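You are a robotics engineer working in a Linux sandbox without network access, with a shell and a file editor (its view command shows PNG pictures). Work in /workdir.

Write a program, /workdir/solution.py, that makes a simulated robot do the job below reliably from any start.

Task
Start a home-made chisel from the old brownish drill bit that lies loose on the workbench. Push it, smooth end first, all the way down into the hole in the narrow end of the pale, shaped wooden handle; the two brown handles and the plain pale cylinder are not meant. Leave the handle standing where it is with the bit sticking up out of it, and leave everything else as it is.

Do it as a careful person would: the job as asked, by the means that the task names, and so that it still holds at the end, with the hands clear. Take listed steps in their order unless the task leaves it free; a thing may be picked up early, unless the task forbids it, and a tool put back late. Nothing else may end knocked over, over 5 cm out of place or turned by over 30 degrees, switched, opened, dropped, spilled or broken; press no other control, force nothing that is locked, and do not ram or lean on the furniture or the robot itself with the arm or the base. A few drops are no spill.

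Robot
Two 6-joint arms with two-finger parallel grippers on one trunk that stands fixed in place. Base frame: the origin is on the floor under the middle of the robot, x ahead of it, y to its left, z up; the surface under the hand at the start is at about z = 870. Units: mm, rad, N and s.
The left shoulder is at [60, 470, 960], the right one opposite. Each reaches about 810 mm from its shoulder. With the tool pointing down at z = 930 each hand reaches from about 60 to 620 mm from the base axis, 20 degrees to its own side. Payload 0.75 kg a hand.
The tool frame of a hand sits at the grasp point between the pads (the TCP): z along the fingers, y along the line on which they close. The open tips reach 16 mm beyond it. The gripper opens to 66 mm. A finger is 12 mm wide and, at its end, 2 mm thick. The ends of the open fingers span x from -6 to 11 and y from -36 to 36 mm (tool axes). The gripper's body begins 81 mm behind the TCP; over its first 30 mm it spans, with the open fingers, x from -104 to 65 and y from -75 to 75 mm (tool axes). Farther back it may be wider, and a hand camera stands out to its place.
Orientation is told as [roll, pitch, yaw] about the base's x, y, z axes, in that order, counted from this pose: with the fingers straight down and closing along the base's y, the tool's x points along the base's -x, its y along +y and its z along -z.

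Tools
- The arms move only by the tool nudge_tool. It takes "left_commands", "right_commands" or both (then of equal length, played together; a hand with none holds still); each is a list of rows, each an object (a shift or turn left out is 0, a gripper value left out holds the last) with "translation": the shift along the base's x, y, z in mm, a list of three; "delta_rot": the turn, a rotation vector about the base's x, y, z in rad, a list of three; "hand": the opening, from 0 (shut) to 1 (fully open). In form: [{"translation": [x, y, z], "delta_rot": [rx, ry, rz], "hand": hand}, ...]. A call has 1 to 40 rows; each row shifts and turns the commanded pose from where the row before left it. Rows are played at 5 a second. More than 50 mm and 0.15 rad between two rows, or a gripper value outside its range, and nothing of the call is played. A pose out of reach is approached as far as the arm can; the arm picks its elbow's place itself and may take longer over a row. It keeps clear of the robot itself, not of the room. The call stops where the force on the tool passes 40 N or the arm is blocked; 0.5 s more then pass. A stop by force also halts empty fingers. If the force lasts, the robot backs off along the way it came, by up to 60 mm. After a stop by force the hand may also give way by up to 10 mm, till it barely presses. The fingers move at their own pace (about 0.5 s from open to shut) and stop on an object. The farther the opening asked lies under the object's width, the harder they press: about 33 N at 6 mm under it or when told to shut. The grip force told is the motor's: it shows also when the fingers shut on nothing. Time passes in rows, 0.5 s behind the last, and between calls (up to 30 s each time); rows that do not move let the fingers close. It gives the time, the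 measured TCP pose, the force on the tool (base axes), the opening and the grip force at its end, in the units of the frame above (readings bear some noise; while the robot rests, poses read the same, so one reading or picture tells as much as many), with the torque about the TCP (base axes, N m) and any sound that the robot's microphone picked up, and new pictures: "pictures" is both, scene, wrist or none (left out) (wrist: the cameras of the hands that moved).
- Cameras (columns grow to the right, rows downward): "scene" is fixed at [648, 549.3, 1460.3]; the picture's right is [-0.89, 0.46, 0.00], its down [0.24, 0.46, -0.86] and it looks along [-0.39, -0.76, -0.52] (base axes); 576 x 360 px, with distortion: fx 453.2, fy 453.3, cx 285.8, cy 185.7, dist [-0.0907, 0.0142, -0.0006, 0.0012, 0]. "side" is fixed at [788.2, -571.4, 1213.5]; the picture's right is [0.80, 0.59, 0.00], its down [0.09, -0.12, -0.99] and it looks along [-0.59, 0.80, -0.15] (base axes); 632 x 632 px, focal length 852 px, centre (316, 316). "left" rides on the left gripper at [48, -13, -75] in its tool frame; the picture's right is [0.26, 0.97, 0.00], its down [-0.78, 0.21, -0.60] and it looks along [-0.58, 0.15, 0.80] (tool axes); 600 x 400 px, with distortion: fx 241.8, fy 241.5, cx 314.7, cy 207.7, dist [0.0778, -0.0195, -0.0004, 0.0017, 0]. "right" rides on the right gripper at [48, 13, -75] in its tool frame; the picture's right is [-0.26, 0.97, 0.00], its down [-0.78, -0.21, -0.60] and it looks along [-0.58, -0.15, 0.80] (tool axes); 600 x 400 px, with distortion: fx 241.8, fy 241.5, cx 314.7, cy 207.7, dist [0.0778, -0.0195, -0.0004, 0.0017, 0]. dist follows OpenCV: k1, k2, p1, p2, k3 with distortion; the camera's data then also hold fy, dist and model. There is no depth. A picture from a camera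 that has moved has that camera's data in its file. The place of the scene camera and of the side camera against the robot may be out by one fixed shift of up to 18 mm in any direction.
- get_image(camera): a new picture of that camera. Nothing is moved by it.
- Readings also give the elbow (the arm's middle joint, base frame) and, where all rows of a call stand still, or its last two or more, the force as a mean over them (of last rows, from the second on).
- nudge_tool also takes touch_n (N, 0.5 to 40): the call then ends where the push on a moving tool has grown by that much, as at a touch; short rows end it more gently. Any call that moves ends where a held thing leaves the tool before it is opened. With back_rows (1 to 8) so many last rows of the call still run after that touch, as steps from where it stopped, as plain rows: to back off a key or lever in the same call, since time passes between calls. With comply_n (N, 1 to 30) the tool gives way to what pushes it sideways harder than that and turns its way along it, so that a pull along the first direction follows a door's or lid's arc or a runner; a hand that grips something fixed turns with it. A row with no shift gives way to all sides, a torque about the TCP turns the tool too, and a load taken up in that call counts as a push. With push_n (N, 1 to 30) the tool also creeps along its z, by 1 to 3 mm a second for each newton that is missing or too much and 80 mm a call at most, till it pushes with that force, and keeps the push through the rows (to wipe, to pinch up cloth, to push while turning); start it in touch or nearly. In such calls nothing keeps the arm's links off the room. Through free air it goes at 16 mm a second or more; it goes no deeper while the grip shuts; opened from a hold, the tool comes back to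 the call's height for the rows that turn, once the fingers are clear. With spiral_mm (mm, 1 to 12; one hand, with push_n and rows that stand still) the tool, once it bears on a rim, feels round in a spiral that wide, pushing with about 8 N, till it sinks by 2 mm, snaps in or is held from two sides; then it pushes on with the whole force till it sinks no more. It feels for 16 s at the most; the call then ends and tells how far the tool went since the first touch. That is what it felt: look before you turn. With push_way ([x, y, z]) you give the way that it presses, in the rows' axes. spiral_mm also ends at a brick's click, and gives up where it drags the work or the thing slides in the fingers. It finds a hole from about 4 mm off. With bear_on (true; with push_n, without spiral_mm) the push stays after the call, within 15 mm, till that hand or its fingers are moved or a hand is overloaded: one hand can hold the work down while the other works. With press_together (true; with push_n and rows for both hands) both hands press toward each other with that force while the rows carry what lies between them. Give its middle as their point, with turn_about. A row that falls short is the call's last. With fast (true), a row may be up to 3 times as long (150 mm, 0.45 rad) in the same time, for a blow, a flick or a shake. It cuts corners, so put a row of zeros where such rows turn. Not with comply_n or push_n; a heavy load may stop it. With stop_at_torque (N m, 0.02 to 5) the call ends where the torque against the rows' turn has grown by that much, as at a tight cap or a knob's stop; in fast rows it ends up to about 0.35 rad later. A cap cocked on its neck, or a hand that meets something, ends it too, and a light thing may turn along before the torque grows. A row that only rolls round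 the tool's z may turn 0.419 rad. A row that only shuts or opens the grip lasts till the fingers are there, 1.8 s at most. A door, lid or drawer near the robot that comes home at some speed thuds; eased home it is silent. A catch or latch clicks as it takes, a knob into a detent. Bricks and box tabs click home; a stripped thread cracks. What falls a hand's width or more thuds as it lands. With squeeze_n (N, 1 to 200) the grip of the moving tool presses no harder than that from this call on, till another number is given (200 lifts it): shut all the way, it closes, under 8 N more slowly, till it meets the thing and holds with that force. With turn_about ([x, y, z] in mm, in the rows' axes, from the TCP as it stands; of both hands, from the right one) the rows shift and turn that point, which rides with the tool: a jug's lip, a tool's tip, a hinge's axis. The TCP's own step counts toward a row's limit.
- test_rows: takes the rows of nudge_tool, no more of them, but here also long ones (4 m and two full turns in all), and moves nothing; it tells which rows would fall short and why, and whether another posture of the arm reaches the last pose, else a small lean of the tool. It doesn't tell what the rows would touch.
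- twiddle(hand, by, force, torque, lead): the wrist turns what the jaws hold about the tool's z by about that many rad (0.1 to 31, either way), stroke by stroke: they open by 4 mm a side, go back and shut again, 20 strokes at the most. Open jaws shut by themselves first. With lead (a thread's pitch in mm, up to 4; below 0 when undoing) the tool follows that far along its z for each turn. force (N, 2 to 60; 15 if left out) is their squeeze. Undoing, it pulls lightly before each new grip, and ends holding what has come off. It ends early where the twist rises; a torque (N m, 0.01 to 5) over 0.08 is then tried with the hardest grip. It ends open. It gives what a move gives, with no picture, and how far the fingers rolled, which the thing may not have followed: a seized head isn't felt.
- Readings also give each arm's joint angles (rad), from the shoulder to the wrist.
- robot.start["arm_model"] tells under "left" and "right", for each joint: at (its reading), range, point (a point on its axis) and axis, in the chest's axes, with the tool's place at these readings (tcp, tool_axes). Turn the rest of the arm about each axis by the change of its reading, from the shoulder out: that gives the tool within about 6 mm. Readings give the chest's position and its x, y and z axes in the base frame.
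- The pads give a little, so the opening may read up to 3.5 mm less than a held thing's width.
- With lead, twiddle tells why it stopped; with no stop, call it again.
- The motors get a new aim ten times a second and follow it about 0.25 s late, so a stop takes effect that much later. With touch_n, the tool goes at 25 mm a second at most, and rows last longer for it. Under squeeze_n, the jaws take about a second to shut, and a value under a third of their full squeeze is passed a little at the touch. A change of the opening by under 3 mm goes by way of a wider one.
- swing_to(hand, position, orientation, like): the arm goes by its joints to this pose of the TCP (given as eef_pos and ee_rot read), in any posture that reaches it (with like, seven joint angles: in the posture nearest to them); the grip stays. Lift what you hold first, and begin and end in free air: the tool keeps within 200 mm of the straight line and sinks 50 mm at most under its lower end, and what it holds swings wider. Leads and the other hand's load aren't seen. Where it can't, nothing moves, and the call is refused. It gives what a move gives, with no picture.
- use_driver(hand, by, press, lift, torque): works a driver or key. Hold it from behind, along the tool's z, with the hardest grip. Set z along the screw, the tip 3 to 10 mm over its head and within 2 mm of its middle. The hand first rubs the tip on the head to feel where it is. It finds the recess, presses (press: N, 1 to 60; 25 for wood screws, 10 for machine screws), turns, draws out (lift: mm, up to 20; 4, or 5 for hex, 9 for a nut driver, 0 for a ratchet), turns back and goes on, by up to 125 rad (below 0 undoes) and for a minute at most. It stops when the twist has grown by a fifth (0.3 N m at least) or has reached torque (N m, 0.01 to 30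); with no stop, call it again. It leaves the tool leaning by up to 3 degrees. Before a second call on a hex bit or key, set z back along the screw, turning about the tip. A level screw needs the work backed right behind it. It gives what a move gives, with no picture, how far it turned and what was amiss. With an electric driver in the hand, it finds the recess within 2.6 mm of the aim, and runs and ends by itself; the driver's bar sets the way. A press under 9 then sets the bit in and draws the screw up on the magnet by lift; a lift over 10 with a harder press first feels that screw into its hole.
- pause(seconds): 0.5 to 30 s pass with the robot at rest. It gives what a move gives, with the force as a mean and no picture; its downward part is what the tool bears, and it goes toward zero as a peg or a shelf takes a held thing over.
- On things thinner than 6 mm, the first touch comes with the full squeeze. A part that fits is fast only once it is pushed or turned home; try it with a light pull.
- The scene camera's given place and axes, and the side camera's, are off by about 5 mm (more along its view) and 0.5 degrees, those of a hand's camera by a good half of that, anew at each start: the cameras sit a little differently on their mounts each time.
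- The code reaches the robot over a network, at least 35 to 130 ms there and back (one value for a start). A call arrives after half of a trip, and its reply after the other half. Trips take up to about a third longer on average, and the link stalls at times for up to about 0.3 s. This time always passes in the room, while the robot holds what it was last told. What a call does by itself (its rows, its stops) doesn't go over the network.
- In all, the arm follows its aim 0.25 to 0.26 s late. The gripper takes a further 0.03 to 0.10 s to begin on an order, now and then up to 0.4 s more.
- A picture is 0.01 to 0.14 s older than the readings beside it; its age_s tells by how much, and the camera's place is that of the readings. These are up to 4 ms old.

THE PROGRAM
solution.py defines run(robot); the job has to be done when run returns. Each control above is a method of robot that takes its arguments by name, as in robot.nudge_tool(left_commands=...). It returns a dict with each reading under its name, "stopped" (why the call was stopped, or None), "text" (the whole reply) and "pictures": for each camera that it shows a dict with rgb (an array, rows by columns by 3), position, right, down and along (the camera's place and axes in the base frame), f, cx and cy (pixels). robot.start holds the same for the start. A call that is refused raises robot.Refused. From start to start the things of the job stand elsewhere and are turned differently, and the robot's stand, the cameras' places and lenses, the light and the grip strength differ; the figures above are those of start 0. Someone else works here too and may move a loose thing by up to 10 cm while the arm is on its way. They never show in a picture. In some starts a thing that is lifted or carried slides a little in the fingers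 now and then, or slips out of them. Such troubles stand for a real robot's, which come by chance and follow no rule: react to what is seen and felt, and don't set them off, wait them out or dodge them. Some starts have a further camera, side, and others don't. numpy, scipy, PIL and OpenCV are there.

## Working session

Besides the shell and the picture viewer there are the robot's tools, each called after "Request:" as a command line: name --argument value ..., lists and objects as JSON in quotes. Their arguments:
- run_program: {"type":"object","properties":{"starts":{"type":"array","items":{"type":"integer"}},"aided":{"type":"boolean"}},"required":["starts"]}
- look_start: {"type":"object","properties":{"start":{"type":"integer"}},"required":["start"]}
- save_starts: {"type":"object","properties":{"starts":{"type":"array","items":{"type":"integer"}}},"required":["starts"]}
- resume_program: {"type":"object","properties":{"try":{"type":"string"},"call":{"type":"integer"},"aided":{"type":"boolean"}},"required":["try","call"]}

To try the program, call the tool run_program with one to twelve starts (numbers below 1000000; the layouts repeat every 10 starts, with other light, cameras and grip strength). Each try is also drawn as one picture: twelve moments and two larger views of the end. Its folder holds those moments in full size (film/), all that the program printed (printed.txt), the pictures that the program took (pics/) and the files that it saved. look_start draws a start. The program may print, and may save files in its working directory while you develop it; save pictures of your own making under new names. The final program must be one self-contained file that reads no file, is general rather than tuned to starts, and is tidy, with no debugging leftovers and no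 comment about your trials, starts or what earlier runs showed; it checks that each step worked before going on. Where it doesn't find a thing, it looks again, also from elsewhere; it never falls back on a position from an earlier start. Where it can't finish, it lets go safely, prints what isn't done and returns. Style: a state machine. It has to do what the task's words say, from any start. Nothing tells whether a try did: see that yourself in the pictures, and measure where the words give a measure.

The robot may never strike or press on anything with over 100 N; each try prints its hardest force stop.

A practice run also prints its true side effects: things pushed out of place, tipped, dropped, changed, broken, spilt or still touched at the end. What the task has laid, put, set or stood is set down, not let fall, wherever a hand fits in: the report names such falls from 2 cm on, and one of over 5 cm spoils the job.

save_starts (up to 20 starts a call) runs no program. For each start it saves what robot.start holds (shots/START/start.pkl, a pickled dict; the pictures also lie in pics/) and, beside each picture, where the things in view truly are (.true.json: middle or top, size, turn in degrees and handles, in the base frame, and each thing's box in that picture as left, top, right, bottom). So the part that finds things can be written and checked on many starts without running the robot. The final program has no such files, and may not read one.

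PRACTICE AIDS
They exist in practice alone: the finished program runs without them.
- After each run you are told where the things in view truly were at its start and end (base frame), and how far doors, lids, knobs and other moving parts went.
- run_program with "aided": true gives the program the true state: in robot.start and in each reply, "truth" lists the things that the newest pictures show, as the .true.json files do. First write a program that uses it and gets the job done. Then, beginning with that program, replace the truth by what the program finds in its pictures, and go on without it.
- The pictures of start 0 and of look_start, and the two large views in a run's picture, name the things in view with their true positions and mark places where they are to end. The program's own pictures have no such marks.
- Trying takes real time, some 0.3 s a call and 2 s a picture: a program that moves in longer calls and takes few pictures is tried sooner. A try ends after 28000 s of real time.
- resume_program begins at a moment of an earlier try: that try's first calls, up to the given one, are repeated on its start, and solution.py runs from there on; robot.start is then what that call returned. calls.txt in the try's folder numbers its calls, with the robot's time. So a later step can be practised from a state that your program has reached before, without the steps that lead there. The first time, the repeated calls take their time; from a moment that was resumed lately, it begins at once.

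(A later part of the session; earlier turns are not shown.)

```bash
cd /workdir/src; wc -l *.py; cat a_head.py b_arm.py
```

```text
   99 a_head.py
  352 b_arm.py
    8 build.py
  460 c_vision.py
  387 d_job.py
   17 e_dev.py
    6 sub.py
   30 t_all.py
   10 t_meas.py
   34 t_plan.py
   20 t_posts.py
   13 t_sum.py
   11 t_survey.py
   13 t_zoom.py
   29 tools.py
 1489 total
"""Seat the loose drill bit, smooth end first, in the hole of the pale handle.

One hand picks the bit off the bench and holds it upright over the handle. The
other hand's camera looks at bit and handle from two sides, which tells how far
the bit is off the hole however wrong the arms' readings are. The handle stands
free and tips easily, so it is only ever pressed from above.

Units are mm, rad and N, in the base frame unless said otherwise.
"""
import contextlib
import copy
import itertools
import math
import warnings
from collections import Counter
from dataclasses import dataclass
import pickle, time  #DEV

import cv2
import numpy as np
from scipy import ndimage
from scipy.interpolate import PchipInterpolator
from scipy.spatial.distance import cdist
from scipy.spatial.transform import Rotation
DEBUG = True  #DEV
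np.set_printoptions(precision=1, suppress=True, linewidth=200)  #DEV

BENCH_Z = 870.0
WORK_CENTRE = np.array([450.0, 20.0])

BIT_LENGTH = 114.0
BIT_RADIUS = 4.0
SHANK_LENGTH = 48.0

HANDLE_HEIGHT = 140.0
HANDLE_TOP = BENCH_Z + HANDLE_HEIGHT
HANDLE_RADIUS = 14.5
NECK_RADIUS = 9.5
HOLE_RADIUS = 5.0
HOLE_DEPTH = 42.0
HANDLE_PROFILE = PchipInterpolator(           # radius by height, foot to shoulder
    [0, 15, 35, 55, 75, 90, 105, 118, 125.5],
    [13.0, 13.9, 14.3, 13.6, 12.0, 11.5, 12.2, 13.1, 13.3])

UP = np.array([0.0, 0.0, 1.0])
TOOL_DOWN = np.diag([-1.0, 1.0, -1.0])


# ------------------------------------------------------------------ geometry

def norm(v):
    return float(np.linalg.norm(v))


def unit(v):
    return np.asarray(v, float) / norm(v)


def rot(vector):
    return cv2.Rodrigues(np.asarray(vector, float))[0]


def rot_y(angle):
    return rot([0, angle, 0])


def rot_z(angle):
    return rot([0, 0, angle])


def rotvec(matrix):
    return Rotation.from_matrix(matrix).as_rotvec()


def heading(angle):
    return np.array([math.cos(angle), math.sin(angle), 0.0])


def angle_between(a, b):
    return math.atan2(norm(np.cross(a, b)), a @ b)


def align(a, b):
    """The smallest rotation that takes direction a to direction b."""
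    axis = np.cross(a, b)
    return rot(axis / (norm(axis) + 1e-12) * angle_between(a, b))


def cross_axes(axis, toward):
    """Two directions square to the axis, the first of them facing `toward`."""
    first = unit(toward - (toward @ axis) * axis)
    return first, np.cross(axis, first)


def level_tool(azimuth, dip=0.0):
    """Tool axes with the fingers pointing level (less dip) and the camera on top."""
    return rot_z(azimuth) @ rot_y(math.pi / 2 + dip) @ rot_z(math.pi)


# ---------------------------------------------------------------------- arms

class Stopped(Exception):
    """A move ended early."""


class Dropped(Exception):
    """The bit has left the fingers."""


class Arm:
    """One arm. Its six angles are waist, shoulder, elbow, roll, bend and twist.

    Each joint is a spring with friction: `aim` is where it is told to be, `q`
    where it reads.
    """

    SAG = np.array([0, 28, 5, 0, 0, 0]) / 1000
    DRAG = np.array([2, 18, 9, 7, 4, 4]) / 1000
    EASY_REACH = 560.0

    def __init__(self, robot, side):
        self.robot, self.side = robot, side
        self.outward = 1 if side == "left" else -1
        self.holding = False
        self._measure_links(robot.start["arm_model"][side], robot.start["chest position"])
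        self.read(robot.start)
        self.eye = self.axes.T @ (robot.start["pictures"][side]["position"] - self.p)
        self.aim = self.q - self.SAG
        self.sinking_lag = None

    def _measure_links(self, model, chest):
        points = np.array(model["point"] + [model["tcp"]], float)
        axes = np.array(model["axis"], float)
        for i, angle in enumerate(model["at"]):
            back = rot(-angle * axes[i])
            points[i + 1:] = (points[i + 1:] - points[i]) @ back.T + points[i]
            axes[i + 1:] = axes[i + 1:] @ back.T
        self.shoulder = points[1] + chest
        self.upper = norm(points[3] - points[1])
        self.crook = angle_between(points[3] - points[1], UP)
        self.fore = norm(points[5] - points[3])
        self.hand = norm(points[7] - points[5])
        self.signs = np.sign(axes.sum(axis=1))

    def pose(self, q):
        turn = rot_z(q[0])
        forearm = turn @ rot_y(q[1] + q[2])
        axes = forearm @ rot_z(q[3]) @ rot_y(q[4]) @ rot_z(q[5])
        elbow = self.shoulder + self.upper * turn @ rot_y(q[1])[:, 2]
        return elbow + self.fore * forearm[:, 2] + self.hand * axes[:, 2], axes

    def _place_wrist(self, wrist):
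        v = wrist - self.shoulder
        a, b = self.upper, self.fore
        elbow = math.acos(np.clip((v @ v - a * a - b * b) / (2 * a * b), -0.9, 0.97))
        shoulder = angle_between(v, UP) - math.atan2(b * math.sin(elbow), a + b * math.cos(elbow))
        return [math.atan2(v[1], v[0]), shoulder, elbow]

    def joints(self, p, axes):
        waist, shoulder, elbow = self._place_wrist(p - self.hand * axes[:, 2])
        m = (rot_z(waist) @ rot_y(shoulder + elbow)).T @ axes
        return np.array([waist, shoulder, elbow, math.atan2(m[1, 2], m[0, 2]),
                         math.acos(np.clip(m[2, 2], -1, 1)), math.atan2(m[2, 1], -m[2, 0])])

    def strain(self, p, axes):
        """How awkward a pose is: 0 if easy, 100 or more if it cannot be held.

        A stretched elbow makes friction read as a large force, and a straight
        wrist spins at the least shift.
        """
        q = self.joints(p, axes)
        room = np.array([q[2] - 0.4, q[4] - 0.28, 2.1 - q[4], 2.95 - abs(q[3]), 2.95 - abs(q[5])])
        lack = np.clip(1 - room / [0.6, 0.25, 0.1, 0.15, 0.15], 0, None)
        return lack ** 2 @ [9, 4, 4, 4, 4] + 100 * (room.min() < 0)

    def stand_off(self, p, axes, distance):
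        """The pose drawn back along the fingers, leaning as far as reach demands."""
        limit = max(self.EASY_REACH, norm(p - self.hand * axes[:, 2] - self.shoulder))
        inward = unit(np.cross(axes[:, 2], p - self.shoulder))
        for lean in np.arange(0, 0.8, 0.01):
            leaning = rot(lean * inward) @ axes
            if norm(p - (self.hand + distance) * leaning[:, 2] - self.shoulder) <= limit:
                break
        return p - distance * leaning[:, 2], leaning

    def read(self, reply):
        self.p = np.array(reply[self.side + "_eef_pos"], float)
        self.axes = Rotation.from_euler("xyz", reply[self.side + "_ee_rot"]).as_matrix() @ TOOL_DOWN
        self.q = self.joints(self.p, self.axes)
        self.force = np.array(reply[self.side + "_contact_force"], float)
        self.opening = reply[self.side + "_opening"]
        self.t = reply['time']  #DEV

    def check_hold(self):
        if self.holding and self.opening < 0.6 * BIT_RADIUS:
            self.holding = False
            raise Dropped("the bit has left the fingers")

    def sync(self):
        """Makes the commanded pose, which no reading tells, a known one."""
        self.aim = self.q - self.SAG
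        p, axes = self.pose(self.aim)
        with warnings.catch_warnings():
            warnings.simplefilter("ignore")
            angles = Rotation.from_matrix(axes @ TOOL_DOWN).as_euler("xyz")
        readings = np.insert(self.aim + self.crook * np.array([0, -1, 1, 0, 0, 0]), 2, 0) * self.signs
        try:
            self.read(self.robot.swing_to(hand=self.side, position=p.tolist(),
                                          orientation=angles.tolist(), like=readings.tolist()))
        except self.robot.Refused:
            print('   sync refused')  #DEV
            pass

    def _rows(self, aims):
        start, (p, axes) = self.aim, self.pose(self.aim)
        for aim in aims:
            goal, goal_axes = self.pose(aim)
            count = 1 + int(max(norm(goal - p) / 30, norm(rotvec(goal_axes @ axes.T)) / 0.12))
            for i in range(1, count + 1):
                next_p, next_axes = self.pose(start + (aim - start) * i / count)
                yield {"translation": (next_p - p).tolist(),
                       "delta_rot": rotvec(next_axes @ axes.T).tolist()}
                p, axes = next_p, next_axes
            start = aim

    def play(self, aims, hand=None):
        rows = list(self._rows(aims))
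        if hand is not None:
            rows[0]["hand"] = hand
        before, trouble = self.q, None
        for i in range(0, len(rows), 40):
            reply = self.robot.nudge_tool(**{self.side + "_commands": rows[i:i + 40]})
            self.read(reply)
            trouble = reply["stopped"] or next((key for key in reply if "out of reach" in key), None)
            if trouble:
                break
        self.aim = self.q.copy() if trouble else np.array(aims[-1])
        if trouble: print('   STOP', self.side, trouble, self.p, self.force, self.q)  #DEV
        self.check_hold()
        if trouble:
            raise Stopped(trouble)
        if self.q[1] - before[1] > 0.006:
            self.sinking_lag = self.q[1] - self.aim[1]

    def travel(self, p, axes, hand=None):
        """Goes along a straight line, while the wrist's joints turn evenly."""
        goal = self.joints(p, axes)
        count = 2 + int(max(norm(p - self.p) / 22, np.abs(goal - self.q).max() / 0.1))
        aims, last = [], self.q
        for share in np.arange(1, count + 1) / count:
            q = self.q + share * (goal - self.q)
            point = self.p + share * (p - self.p)
            for _ in range(25 if share < 1 else 0):
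                wrist = point - self.hand * self.pose(q)[1][:, 2]
                q[:3] += 0.6 * (self._place_wrist(wrist) - q[:3])
                q[2] = max(q[2], min(0.7, self.q[2], goal[2]))
            aims.append(q - self.SAG + self.DRAG * np.clip((q - last) * count / 0.01, -1, 1))
            last = q
        self.play(aims + aims[-1:], hand)
        print(f'   {self.side} t={self.t} travel', p, 'err', self.p - p, 'q', np.degrees(self.q).round(), 'lag', (1000 * (self.q - self.aim)).round(), 'F', self.force)  #DEV

    def correct(self, p, axes, hand=None):
        """Adds to each joint's aim what the joint still lacks to the pose."""
        lack = self.joints(p, axes) - self.q
        if lack[1] > 0.001 and self.sinking_lag is not None:
            lack[1] += max(0.0, self.q[1] - self.aim[1] - self.sinking_lag - 0.004)
        count = 1 + int(norm(p - self.p) / 12)
        self.play([self.aim + lack * i / count for i in range(1, count + 1)], hand)

    def shift(self, by):
        """Shifts the commanded pose, whatever the readings say."""
        p, axes = self.pose(self.aim)
        count = 1 + int(norm(by) / 12)
        self.play([self.joints(p + by * i / count, axes) for i in range(1, count + 1)])

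    def press(self, p, axes, way, reach, step=3.0):
        """Steps along the line through p, at most `reach` past p; True if held up before.

        Friction alone can hold a joint for three steps, so it takes five.
        """
        gone = [(self.p - p) @ way]
        for _ in range(60):
            if gone[-1] >= reach:
                return False
            self.correct(p + (gone[-1] + step) * way, axes)
            gone.append((self.p - p) @ way)
            print(f'     press {gone[-1]:.1f}', self.p - p - gone[-1] * way, 'F', self.force, 'lag', (1000 * (self.q - self.aim)).round())  #DEV
            if len(gone) > 5 and max(gone[-5:]) - max(gone[:-5]) < 0.5 * step:
                break
        return True

    def ease(self):
        """Raises the aim till the hand no longer presses down."""
        height = self.p[2]
        for _ in range(8):
            self.shift(4 * UP)
            if self.force[2] < -1.5 or self.p[2] > height + 0.4:
                break

    def grip(self, hand):
        self.play([self.aim] * 4, hand)


# ------------------------------------------------------------------ planning

PAD = np.array([0.0, 0.0, 13.0])             # where the bit's axis crosses the fingers
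HOVER = 45.0                                 # height of the bit over the hole until it has been seen


def block(xs, ys, zs):
    sides = [np.linspace(low, high, 1 + math.ceil((high - low) / 22)) for low, high in (xs, ys, zs)]
    return list(itertools.product(*sides))


def hand_points(opening):
    """Points that fill the hand, in tool axes: body, housing, camera and fingers."""
    points = (block((-40, 40), (-75, 75), (-111, -81)) + block((-110, -40), (-40, 40), (-150, -95))
              + block((40, 65), (-30, 30), (-95, -60)))
    for share in np.linspace(0, 1, 5):
        half, z = opening / 2 + 3 + 27 * share, 16 - 75 * share
        points += block((-6 - 14 * share, 11 + 9 * share), (-half, half), (z, z))
    return np.array(points)


OPEN_HAND, SHUT_HAND = hand_points(66), hand_points(2 * BIT_RADIUS)


def tightness(gap, wanted):
    return (max(0.0, wanted - gap) / 8) ** 2


def crowding(points, posts):
    """How near these points come to the things that stand at `posts`; 0 if well clear."""
    if not len(posts):
        return 0.0
    beside = cdist(points[:, :2], posts).min(axis=1) - HANDLE_RADIUS
    return tightness(np.maximum(beside, points[:, 2] - HANDLE_TOP).min(), 32)


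def other_posts(posts, mouth):
    return posts[np.linalg.norm(posts - mouth[:2], axis=1) > 40]


@dataclass
class Grasp:
    """A way to take the bit; the smooth end always sticks out away from the camera."""
    arm: Arm
    dip: float       # lean of the fingers toward the smooth end
    sway: float      # their lean about the bit
    skew: float      # their turn against the bit
    offset: float    # from the bit's middle toward its fluted end

    def __post_init__(self):
        self.along = np.array([math.cos(self.dip), 0, -math.sin(self.dip)])   # to the fluted end, in tool axes

    def pose(self, bit):
        along = heading(bit.angle)
        axes = rot(self.sway * along) @ rot_z(bit.angle + self.skew) @ rot_y(-self.dip) @ TOOL_DOWN
        return bit.middle - self.offset * along - axes @ PAD, axes

    def cost(self, bit, posts):
        p, axes = self.pose(bit)
        return (self.arm.strain(p, axes) + crowding(p + OPEN_HAND @ axes.T, posts) + (self.dip / 0.35) ** 2
                + (self.sway / 0.16) ** 2 + (self.skew / 0.15) ** 2 + ((self.offset - 20) / 20) ** 2)

    def tip(self):
        """The smooth end, in tool axes."""
        return PAD - (BIT_LENGTH / 2 + self.offset) * self.along

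    def hold(self, mouth, azimuth, height):
        """The pose that has the bit upright, its smooth end at this height over the mouth."""
        level = level_tool(azimuth)
        axes = align(level @ self.along, UP) @ level
        return mouth + height * UP - axes @ self.tip(), axes


def plan_hold(grasp, mouth, posts):
    """The cost and the azimuth of the best way to hold the bit over the hole."""
    options = []
    for slant in np.radians(np.arange(-10, 41, 2.5)):
        azimuth = -grasp.arm.outward * slant
        high, (p, axes) = (grasp.hold(mouth, azimuth, height) for height in (HOVER, -HOLE_DEPTH))
        cost = (max(grasp.arm.strain(*high), grasp.arm.strain(p, axes)) + 2 * (slant - 0.5) ** 2
                + crowding(p + SHUT_HAND @ axes.T, other_posts(posts, mouth)))
        options.append((cost, azimuth))
    return min(options)


def plan_grasp(arms, bit, mouth, posts, former, failed):
    """The grasp that keeps best clear of things and lets the same hand reach the hole."""
    options = []
    for arm, dip in itertools.product(arms, np.radians([-15, -7, 0, 8, 16, 24, 32])):
        hold_cost, _ = plan_hold(Grasp(arm, dip, 0, 0, 20), mouth, posts[:0])
        for rest in itertools.product((0, -0.12, 0.12, -0.22, 0.22), (0, -0.15, 0.15), (20, 8, 32)):
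            grasp = Grasp(arm, dip, *rest)
            bias = 2.5 * failed.count(grasp) - 2 * (grasp == former)
            options.append((hold_cost + grasp.cost(bit, posts) + bias, grasp))
    return min(options, key=lambda option: option[0])


@dataclass
class Station:
    """A pose of the watching hand, dipped so that it stays above all that stands about."""
    mouth: np.ndarray
    axes: np.ndarray
    spot: np.ndarray             # where it has the mouth of the hole, in tool axes
    sight: np.ndarray = None     # the way it looks, seen from above
    handle: object = None        # the handle as last seen from here

    AWAY = np.array([-0.4, 0, 1])

    @classmethod
    def upright(cls, mouth, azimuth, aside, back):
        """Shows the handle between the open fingers."""
        return cls(mouth, level_tool(azimuth, 0.44), np.array([-35, aside, 102]) + back * cls.AWAY)

    @classmethod
    def sideways(cls, mouth, azimuth, outward):
        """Shows it beside the fingers; the hand is narrow so, and its camera faces the holder."""
        return cls(mouth, level_tool(azimuth, 0.6) @ rot_z(outward * math.pi / 2), np.array([0, -15 * outward, 115]))

    def pose(self, back=0.0):
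        return self.mouth - self.axes @ (self.spot + back * self.AWAY), self.axes


def plan_stations(arm, grasp, hold_azimuth, mouth, posts, shunned):
    """Two stations that see the handle from far apart; the one next to the holder first.

    A brown handle right behind the bit would hide the bit's outline.
    """
    holds = [grasp.hold(mouth, hold_azimuth, height) for height in (HOVER, 0, -HOLE_DEPTH)]
    holder = np.concatenate([p + SHUT_HAND @ axes.T for p, axes in holds])
    others = other_posts(posts, mouth) - mouth[:2]

    def rate(station):
        p, axes = station.pose()
        hand, sight = p + OPEN_HAND @ axes.T, mouth - p - axes @ arm.eye
        station.sight = unit(sight[:2])
        behind = np.abs(others[others @ station.sight > 0] @ [station.sight[1], -station.sight[0]])
        return station, (0.3 * arm.strain(p, axes) + tightness(cdist(hand, holder).min(), 39)
                         + tightness(mouth[0] - hand[:, 0].max(), -45) + norm(sight) / 70
                         + min(6, 4 * tightness(behind.min(initial=99), 30))
                         + sum(norm(station.sight - other) < 0.08 for other in shunned))

    azimuths = hold_azimuth - arm.outward * np.radians(np.arange(55, 115, 2.5))
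    nears = [rate(Station.sideways(mouth, azimuth, arm.outward)) for azimuth in azimuths]
    fars = [rate(Station.upright(mouth, *choice)) for choice in itertools.product(azimuths, (-22, 0, 22), (0, 25, 50))]
    (near, _), (far, _) = min(itertools.product(nears, fars), key=lambda pair: (
        pair[0][1] + pair[1][1] + 2.5 / (norm(pair[0][0].sight - pair[1][0].sight) + 0.1)))
    if DEBUG: print('   stations', f'hold {math.degrees(hold_azimuth):.0f}', [f'az {math.degrees(math.atan2(v.axes[1, 2], v.axes[0, 2])):.0f} {v.spot} cost {rate(v)[1]:.1f} sight {math.degrees(math.atan2(v.sight[1], v.sight[0])):.0f}' for v in (near, far)])  #DEV
    return [near, far]
```

```bash
cd /workdir/src; cat d_job.py e_dev.py build.py
```

```text
# ------------------------------------------------------------------- the job

PARK = np.array([300.0, 400.0, 1150.0])
LOOKOUTS = [                                 # place and forward lean of the left hand; the right one mirrors it
    ((420, 90, 1120), 0.85), ((340, 130, 1110), 0.3), ((410, 210, 1130), 0.65), ((330, 60, 1090), 0.6)]
NEAR_MISSES = [(0, 0), (0, 0), (0.7, 0), (-0.7, 0), (0, 0.7), (0, -0.7)]


class Lost(Exception):
    """The handle is not where it was."""


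@dataclass
class Sight:
    """What one picture shows of the bench."""
    bit: Bit
    handle: Handle
    posts: np.ndarray

    @classmethod
    def of(cls, view):
        return cls(find_bit(view, WORK_CENTRE, 330), *find_handles(view, WORK_CENTRE, 300))


class Job:
    """The state machine: each state is a method that returns the next one.

    `mouth` is where the holding arm's readings have the mouth of the hole.
    """

    def __init__(self, robot):
        self.robot = robot
        self.arms = [Arm(robot, side) for side in ("left", "right")]
        self.holder, self.watcher = self.arms
        self.pictures = robot.start["pictures"]
        self.fixed_cameras = [name for name in self.pictures if name not in ("left", "right")]
        self.bit = self.mouth = self.grasp = self.azimuth = self.stations = None
        self.posts = np.zeros((0, 2))
        self.shunned, self.failed_grasps = [], []
        self.misses = 0
        self.undone = "the bit has not been picked up"

    def run(self):
        state, visits = self.begin, Counter()
        while state:
            visits[state.__name__] += 1
            print(f'== {state.__name__} t={max(arm.t for arm in self.arms)} cpu={time.process_time():.0f}', self.robot.truth())  #DEV
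            if visits[state.__name__] > (16 if state in (self.align, self.enter) else 8):
                state = self.give_up
            try:
                state = state()
            except (Dropped, Stopped, Lost, self.robot.Refused) as trouble:
                print(f"{state.__name__}: {trouble}")
                fell_in = isinstance(trouble, Dropped) and state in (self.enter, self.seat)
                state = self.release if fell_in else self.withdraw

    # ---- helpers

    def look(self, camera):
        return View(self.robot.get_image(camera=camera)["pictures"][camera])

    def park(self, arm):
        place = PARK * [1, arm.outward, 1]
        if norm(arm.p - place) > 40:
            arm.travel(place, TOOL_DOWN)

    def overviews(self):
        """Batches of views of the bench, from new places as long as more are asked for."""
        if self.pictures:
            pictures, self.pictures = self.pictures, None
            yield [View(picture) for picture in pictures.values()]
        else:
            yield [self.look(camera) for camera in self.fixed_cameras]
        free = [arm for arm in self.arms if not arm.holding]
        for lookouts, arm in itertools.product((LOOKOUTS[:2], LOOKOUTS[2:]), free):
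            for other in self.arms:
                if other is not arm:
                    self.park(other)
            for place, lean in lookouts:
                arm.travel(np.array(place) * [1.0, arm.outward, 1], rot_y(-lean) @ TOOL_DOWN, hand=1.0)
                yield [self.look(arm.side)]

    def take_stock(self, sights, bit):
        """Notes where the handles stand, if it can be as seen from the bit; True if the pale one showed."""
        mouths, posts = [], []
        for sight in sorted(sights, key=lambda sight: sight.bit is None):
            shift = bit.middle - sight.bit.middle if bit and sight.bit else np.zeros(3)
            shift = shift[:2] * (norm(shift) < 60)
            posts += list(sight.posts + shift)
            if sight.handle:
                mouths.append(np.append(sight.handle.top[:2] + shift, HANDLE_TOP))
        kept = []
        for post in posts + list(self.posts):
            if all(norm(post - other) > 55 for other in kept):
                kept.append(post)
        self.posts = np.reshape(kept, (-1, 2))
        self.bit = bit or self.bit
        self.mouth = mouths[0] if mouths else self.mouth
        print('   stock', bit and (bit.middle, round(math.degrees(bit.angle))), 'mouths', mouths, 'posts', self.posts.round().tolist())  #DEV
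        return bool(mouths)

    def choose_grasp(self):
        cost, self.grasp = plan_grasp(self.arms, self.bit, self.mouth, self.posts, self.grasp, self.failed_grasps)
        self.holder = self.grasp.arm
        self.watcher, = (arm for arm in self.arms if arm is not self.holder)
        print(f'   grasp {cost:.1f}', self.holder.side, round(math.degrees(self.grasp.dip)), self.grasp.sway, self.grasp.skew, self.grasp.offset)  #DEV
        return cost < 100

    def choose_stations(self):
        _, self.azimuth = plan_hold(self.grasp, self.mouth, self.posts)
        self.stations = plan_stations(self.watcher, self.grasp, self.azimuth, self.mouth, self.posts, self.shunned)

    def over_bit(self, distance, hand=None):
        """Stands the holder off the grasp, toward its camera's side to keep the whole bit in view."""
        p, axes = self.holder.stand_off(*self.grasp.pose(self.bit), distance)
        self.holder.travel(p + 0.2 * distance * axes[:, 0], axes, hand)

    def hold(self, height, aside=(0, 0)):
        return self.grasp.hold(self.mouth + [*aside, 0], self.azimuth, height)

    def tip_offset(self):
        """From the mouth to the smooth end, by the readings."""
        return self.holder.p + self.holder.axes @ self.grasp.tip() - self.mouth

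    def see(self, station):
        """The view from the station that the watcher is at, in the handle's frame."""
        reply = self.robot.pause(seconds=0.6)
        for arm in self.arms:
            arm.read(reply)
        self.holder.check_hold()
        view = self.look(self.watcher.side)
        known = station.handle
        handle = fit_handle(view, known.top, known.axis, 6) if known else fit_handle(view, station.mouth, UP, 30)
        print('    see', handle.top, np.degrees(handle.axis[:2]), handle.info)  #DEV
        self.robot.note('see', view.picture, handle.top, handle.axis)  #DEV
        if not (handle.shaped and (known or handle.pale and handle.bored)):
            raise Lost("the handle is not where it was")
        station.handle = handle
        return view.from_handle(handle)

    def measure(self, slack):
        """Sees from both stations how the bit stands to the hole; False if the bit doesn't show."""
        views = [self.see(self.stations[0])]
        before = self.tip_offset()
        self.stations.reverse()
        self.watcher.travel(*self.stations[0].pose())
        views.append(self.see(self.stations[0]))
        expected, direction = self.tip_offset(), self.holder.axes @ self.grasp.along
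        views[0].eye = views[0].eye + expected - before       # the holder may have crept meanwhile
        print('    crept', expected - before)  #DEV
        self.robot.note('measure', expected, direction, slack)  #DEV
        seen = find_shank(views, expected, direction, slack)
        if seen is None or norm(seen[0] - expected) > 0.7 * slack:
            seen = find_shank(views, expected, direction, 35)
        if seen is None:
            return False
        tip, direction = seen
        if max(tip[2], expected[2]) < 9:       # so low, the dark hole passes for more of the shank
            tip = tip + (expected[2] - tip[2]) * direction
        self.grasp.along = self.holder.axes.T @ direction
        self.mouth = self.mouth + self.tip_offset() - tip
        print('    mouth', self.mouth, 'along', self.grasp.along.round(3).tolist(), self.robot.truth())  #DEV
        return True

    def sink_to(self, height, tolerance, aside=(0, 0), tries=8):
        """Brings the smooth end onto the hole's line and down to this height, never up."""
        for _ in range(tries):
            offset = self.tip_offset()
            if norm(offset[:2] - aside) < tolerance and offset[2] < height + 1.5:
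                break
            floor = max(height, height + 0.4 * (offset[2] - height) - 2)
            self.holder.correct(*self.hold(min(floor, offset[2]), aside))
            print(f'     sink {height}', self.tip_offset(), 'lag', (1000 * (self.holder.q - self.holder.aim)).round())  #DEV

    def lift_out(self, height=HOVER):
        """Raises the bit straight up if it is in or just over the handle."""
        offset = self.tip_offset()
        if norm(offset[:2]) < 50 and offset[2] < height - 5:
            self.holder.travel(self.holder.p + (height - offset[2]) * UP, self.holder.axes)

    def clear_hands(self):
        """Draws both hands back along their fingers and up over all that stands on the bench."""
        if self.holder.holding:
            self.lift_out()
        for arm in (self.watcher, self.holder):
            if arm.p[2] < PARK[2] - 30 or arm.p[0] > WORK_CENTRE[0]:
                back = 70 * arm.axes[:, 2]
                arm.travel(arm.p - back + max(0, PARK[2] - 30 - arm.p[2] + back[2]) * UP, arm.axes)

    # ---- states

    def begin(self):
        for arm in self.arms:
            arm.sync()
        return self.survey

    def survey(self):
        """Finds the pale handle and, unless it is in the hand, the bit."""
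        sights = []
        for views in self.overviews():
            sights += [Sight.of(view) for view in views]
            bits = [] if self.holder.holding else [sight.bit for sight in sights if sight.bit]
            if (bits or self.holder.holding) and any(sight.handle for sight in sights):
                self.take_stock(sights, max(bits, key=lambda bit: bit.clarity, default=None))
                if self.holder.holding:
                    return self.carry
                if self.choose_grasp():
                    return self.approach
                self.undone = "no hand can take the bit where it lies"
                return self.give_up
        self.undone = f"the {'bit' if any(sight.handle for sight in sights) else 'pale handle'} was not found"
        return self.give_up

    def approach(self):
        """Goes over the bit and sees whether the planned grasp still suits what is there."""
        self.park(self.watcher)
        self.over_bit(170, hand=1.0)
        sights = [Sight.of(self.look(camera)) for camera in (self.holder.side, "scene")]
        if sights[0].bit is None:
            self.failed_grasps.append(self.grasp)
            return self.withdraw
        planned, expected = self.grasp, self.bit
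        self.take_stock(sights, sights[0].bit)
        if not self.choose_grasp():
            return self.withdraw
        return self.descend if self.grasp == planned and same_place(self.bit, expected, 45) else self.approach

    def descend(self):
        """Comes down on the bit, looking again on the way."""
        for distance in (75, 30):
            self.over_bit(distance)
            expected = self.bit
            seen = find_bit(self.look(self.holder.side), expected.middle, 90)
            print('   seen', seen and (seen.middle, round(math.degrees(seen.angle)), seen.length, round(seen.clarity, 1)))  #DEV
            if seen is None or not same_place(seen, expected, 20):
                self.failed_grasps.append(self.grasp)
                return self.approach
            self.bit = seen
        return self.pick

    def pick(self):
        """Feels for the bench beside the bit, closes on the bit and lifts it."""
        p, axes = self.grasp.pose(self.bit)
        self.holder.correct(p - 16 * axes[:, 2], axes, hand=0.38)
        self.holder.press(p, axes, axes[:, 2], reach=20)
        self.holder.ease()
        self.holder.grip(0.0)
        print('   gripped', self.holder.opening, self.holder.p - p, self.robot.truth())  #DEV
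        if not BIT_RADIUS < self.holder.opening < 3 * BIT_RADIUS:
            self.failed_grasps.append(self.grasp)
            self.holder.grip(0.5)
            self.over_bit(60)
            return self.approach
        self.holder.holding = True
        self.undone = "the bit is not in the handle"
        self.over_bit(60)
        self.over_bit(190)
        return self.carry

    def carry(self):
        """Turns the bit upright, short of the handle."""
        _, self.azimuth = plan_hold(self.grasp, self.mouth, self.posts)
        p, axes = self.hold(HOVER + 25)
        self.holder.travel(p - 120 * heading(self.azimuth), axes)
        return self.spot

    def spot(self):
        """Brings the watching hand to the handle and makes sure that it is the pale, bored one."""
        self.choose_stations()
        self.watcher.travel(*self.stations[0].pose(back=70), hand=1.0)
        handle, posts = find_handles(self.look(self.watcher.side), self.mouth, 150)
        print('   spot', handle and handle.top, posts.round().tolist())  #DEV
        if handle is None:
            return self.withdraw
        expected, self.mouth, self.posts = self.mouth, np.append(handle.top[:2], HANDLE_TOP), posts
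        if norm(self.mouth - expected) > 50:
            self.clear_hands()
            self.park(self.watcher)
            return self.carry
        self.choose_stations()
        self.watcher.travel(*self.stations[0].pose())
        return self.hover

    def hover(self):
        """Holds the bit well above the hole and finds it in the watcher's pictures."""
        self.holder.travel(*self.hold(HOVER))
        if not self.measure(35):
            return self.unseen
        self.holder.travel(*self.hold(28))
        return self.align

    def align(self):
        """Lowers the bit to just over the hole, measuring anew at each halt."""
        for height, slack in ((18, 8), (7, 5), (7, 5), (7, 5)):
            self.sink_to(height, 1.0)
            if not self.measure(slack):
                return self.unseen
            offset = self.tip_offset()
            lean = angle_between(self.holder.axes @ self.grasp.along, UP)
            if norm(offset[:2]) < 2 and offset[2] < 10 and lean < 0.035:
                break
        return self.enter

    def unseen(self):
        """The bit doesn't show over the hole: looks from other places, every other time with a new grasp."""
        self.shunned += [station.sight for station in self.stations]
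        self.lift_out()
        return self.spot if len(self.shunned) % 4 else self.put_back

    def enter(self):
        """Lets the smooth end down into the mouth."""
        aside = NEAR_MISSES[self.misses % len(NEAR_MISSES)]
        self.sink_to(2.5, 0.45, aside)
        on_rim = self.holder.press(*self.hold(0, aside), -UP, reach=9)
        return self.missed if on_rim else self.seat

    def seat(self):
        """Pushes the bit down until the bottom of the hole holds it up."""
        self.see(self.stations[0])
        self.holder.press(*self.hold(0), -UP, reach=HOLE_DEPTH + 8)
        print('   depth', -self.tip_offset()[2], self.robot.truth())  #DEV
        return self.release if -self.tip_offset()[2] > HOLE_DEPTH - 5 else self.missed

    def missed(self):
        """The bit was held up early: lifts it for another go, in the end with a new grasp."""
        self.misses += 1
        self.lift_out(24)
        return self.align if self.misses % len(NEAR_MISSES) else self.put_back

    def release(self):
        """Lets go and draws the hand back along its fingers."""
        self.holder.ease()
        self.holder.holding = False
        self.holder.grip(0.5)
        p, axes = self.holder.p, self.holder.axes
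        self.holder.travel(p - 70 * heading(self.azimuth) + 20 * UP, axes)
        return self.check

    def check(self):
        """Sees that the handle stands where it stood, with the bit in it."""
        if not bit_stands_in(self.see(self.stations[0])):
            return self.withdraw
        self.clear_hands()
        print("Done: the bit is seated in the pale handle.")
        return None

    def withdraw(self):
        """Takes the hands out of the way, to look at the whole bench again."""
        self.clear_hands()
        for arm in self.arms:
            self.park(arm)
        return self.survey

    def put_back(self):
        """Lays the bit down where it was taken."""
        self.clear_hands()
        self.park(self.watcher)
        self.grasp.dip = math.atan2(-self.grasp.along[2], self.grasp.along[0])
        self.over_bit(190)
        self.over_bit(35)
        p, axes = self.grasp.pose(self.bit)
        self.holder.press(p, axes, axes[:, 2], reach=20)
        self.holder.ease()
        self.holder.holding = False
        self.holder.grip(0.5)
        self.over_bit(80)
        return self.approach

    def give_up(self):
        """Leaves the bit on the bench and the hands clear."""
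        print(f"Not done: {self.undone}.")
        for step in [self.put_back] * 2 * self.holder.holding + [self.clear_hands]:
            with contextlib.suppress(Dropped, Stopped, self.robot.Refused):
                if self.holder.holding or step == self.clear_hands:
                    step()


def same_place(bit, other, tolerance):
    return norm(bit.middle - other.middle) < tolerance and math.cos(bit.angle - other.angle) > 0.96


def run(robot):
    robot = Rec(robot)  #DEV
    try: Job(robot).run()  #DEV
    finally: robot.save()  #DEV
    return  #DEV
    Job(robot).run()


class Rec:
    def __init__(s, robot):
        s._r = robot; s.start = robot.start; s.Refused = robot.Refused; s.log = []; s.known = {}; s.keep(robot.start)
    def keep(s, r):
        for t in r.get('truth', []): s.known[t['name']] = t
    def __getattr__(s, n):
        f = getattr(s._r, n)
        def g(**k):
            r = f(**k); s.keep(r)
            s.log.append((n, {a: b for a, b in k.items() if not a.endswith('commands')}, {a: b for a, b in r.items() if a not in ('text', 'arm_model')})); return r
        return g
    def note(s, *a): s.log.append(a)
    def truth(s):
        return ' '.join(f"[{n[:3]} {' '.join(str(round(v)) for v in t['centre'])} y{t.get('yaw', 0):.0f} t{t.get('tilt', 0)}]" for n, t in s.known.items() if n in ('old drill bit', 'ash chisel handle'))
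    def save(s): pickle.dump(s.log, open('log.pkl', 'wb'))
import sys,re
parts=[open(f'/workdir/src/{n}.py').read().rstrip('\n')+'\n' for n in ('a_head','b_arm','c_vision','d_job')]
s='\n\n'.join(parts)
if 'final' in sys.argv:
    s=''.join(l for l in s.splitlines(True) if not l.rstrip().endswith('#DEV'))
else:
    s=s+open('/workdir/src/e_dev.py').read()+"\n_print=print\n_lines=open('trace.txt','w')\ndef print(*a):\n    _print(*a,file=_lines,flush=True)\n    if not str(a[0]).startswith((' ','==')): _print(*a)\n"
open('/workdir/solution.py','w').write(s)
```

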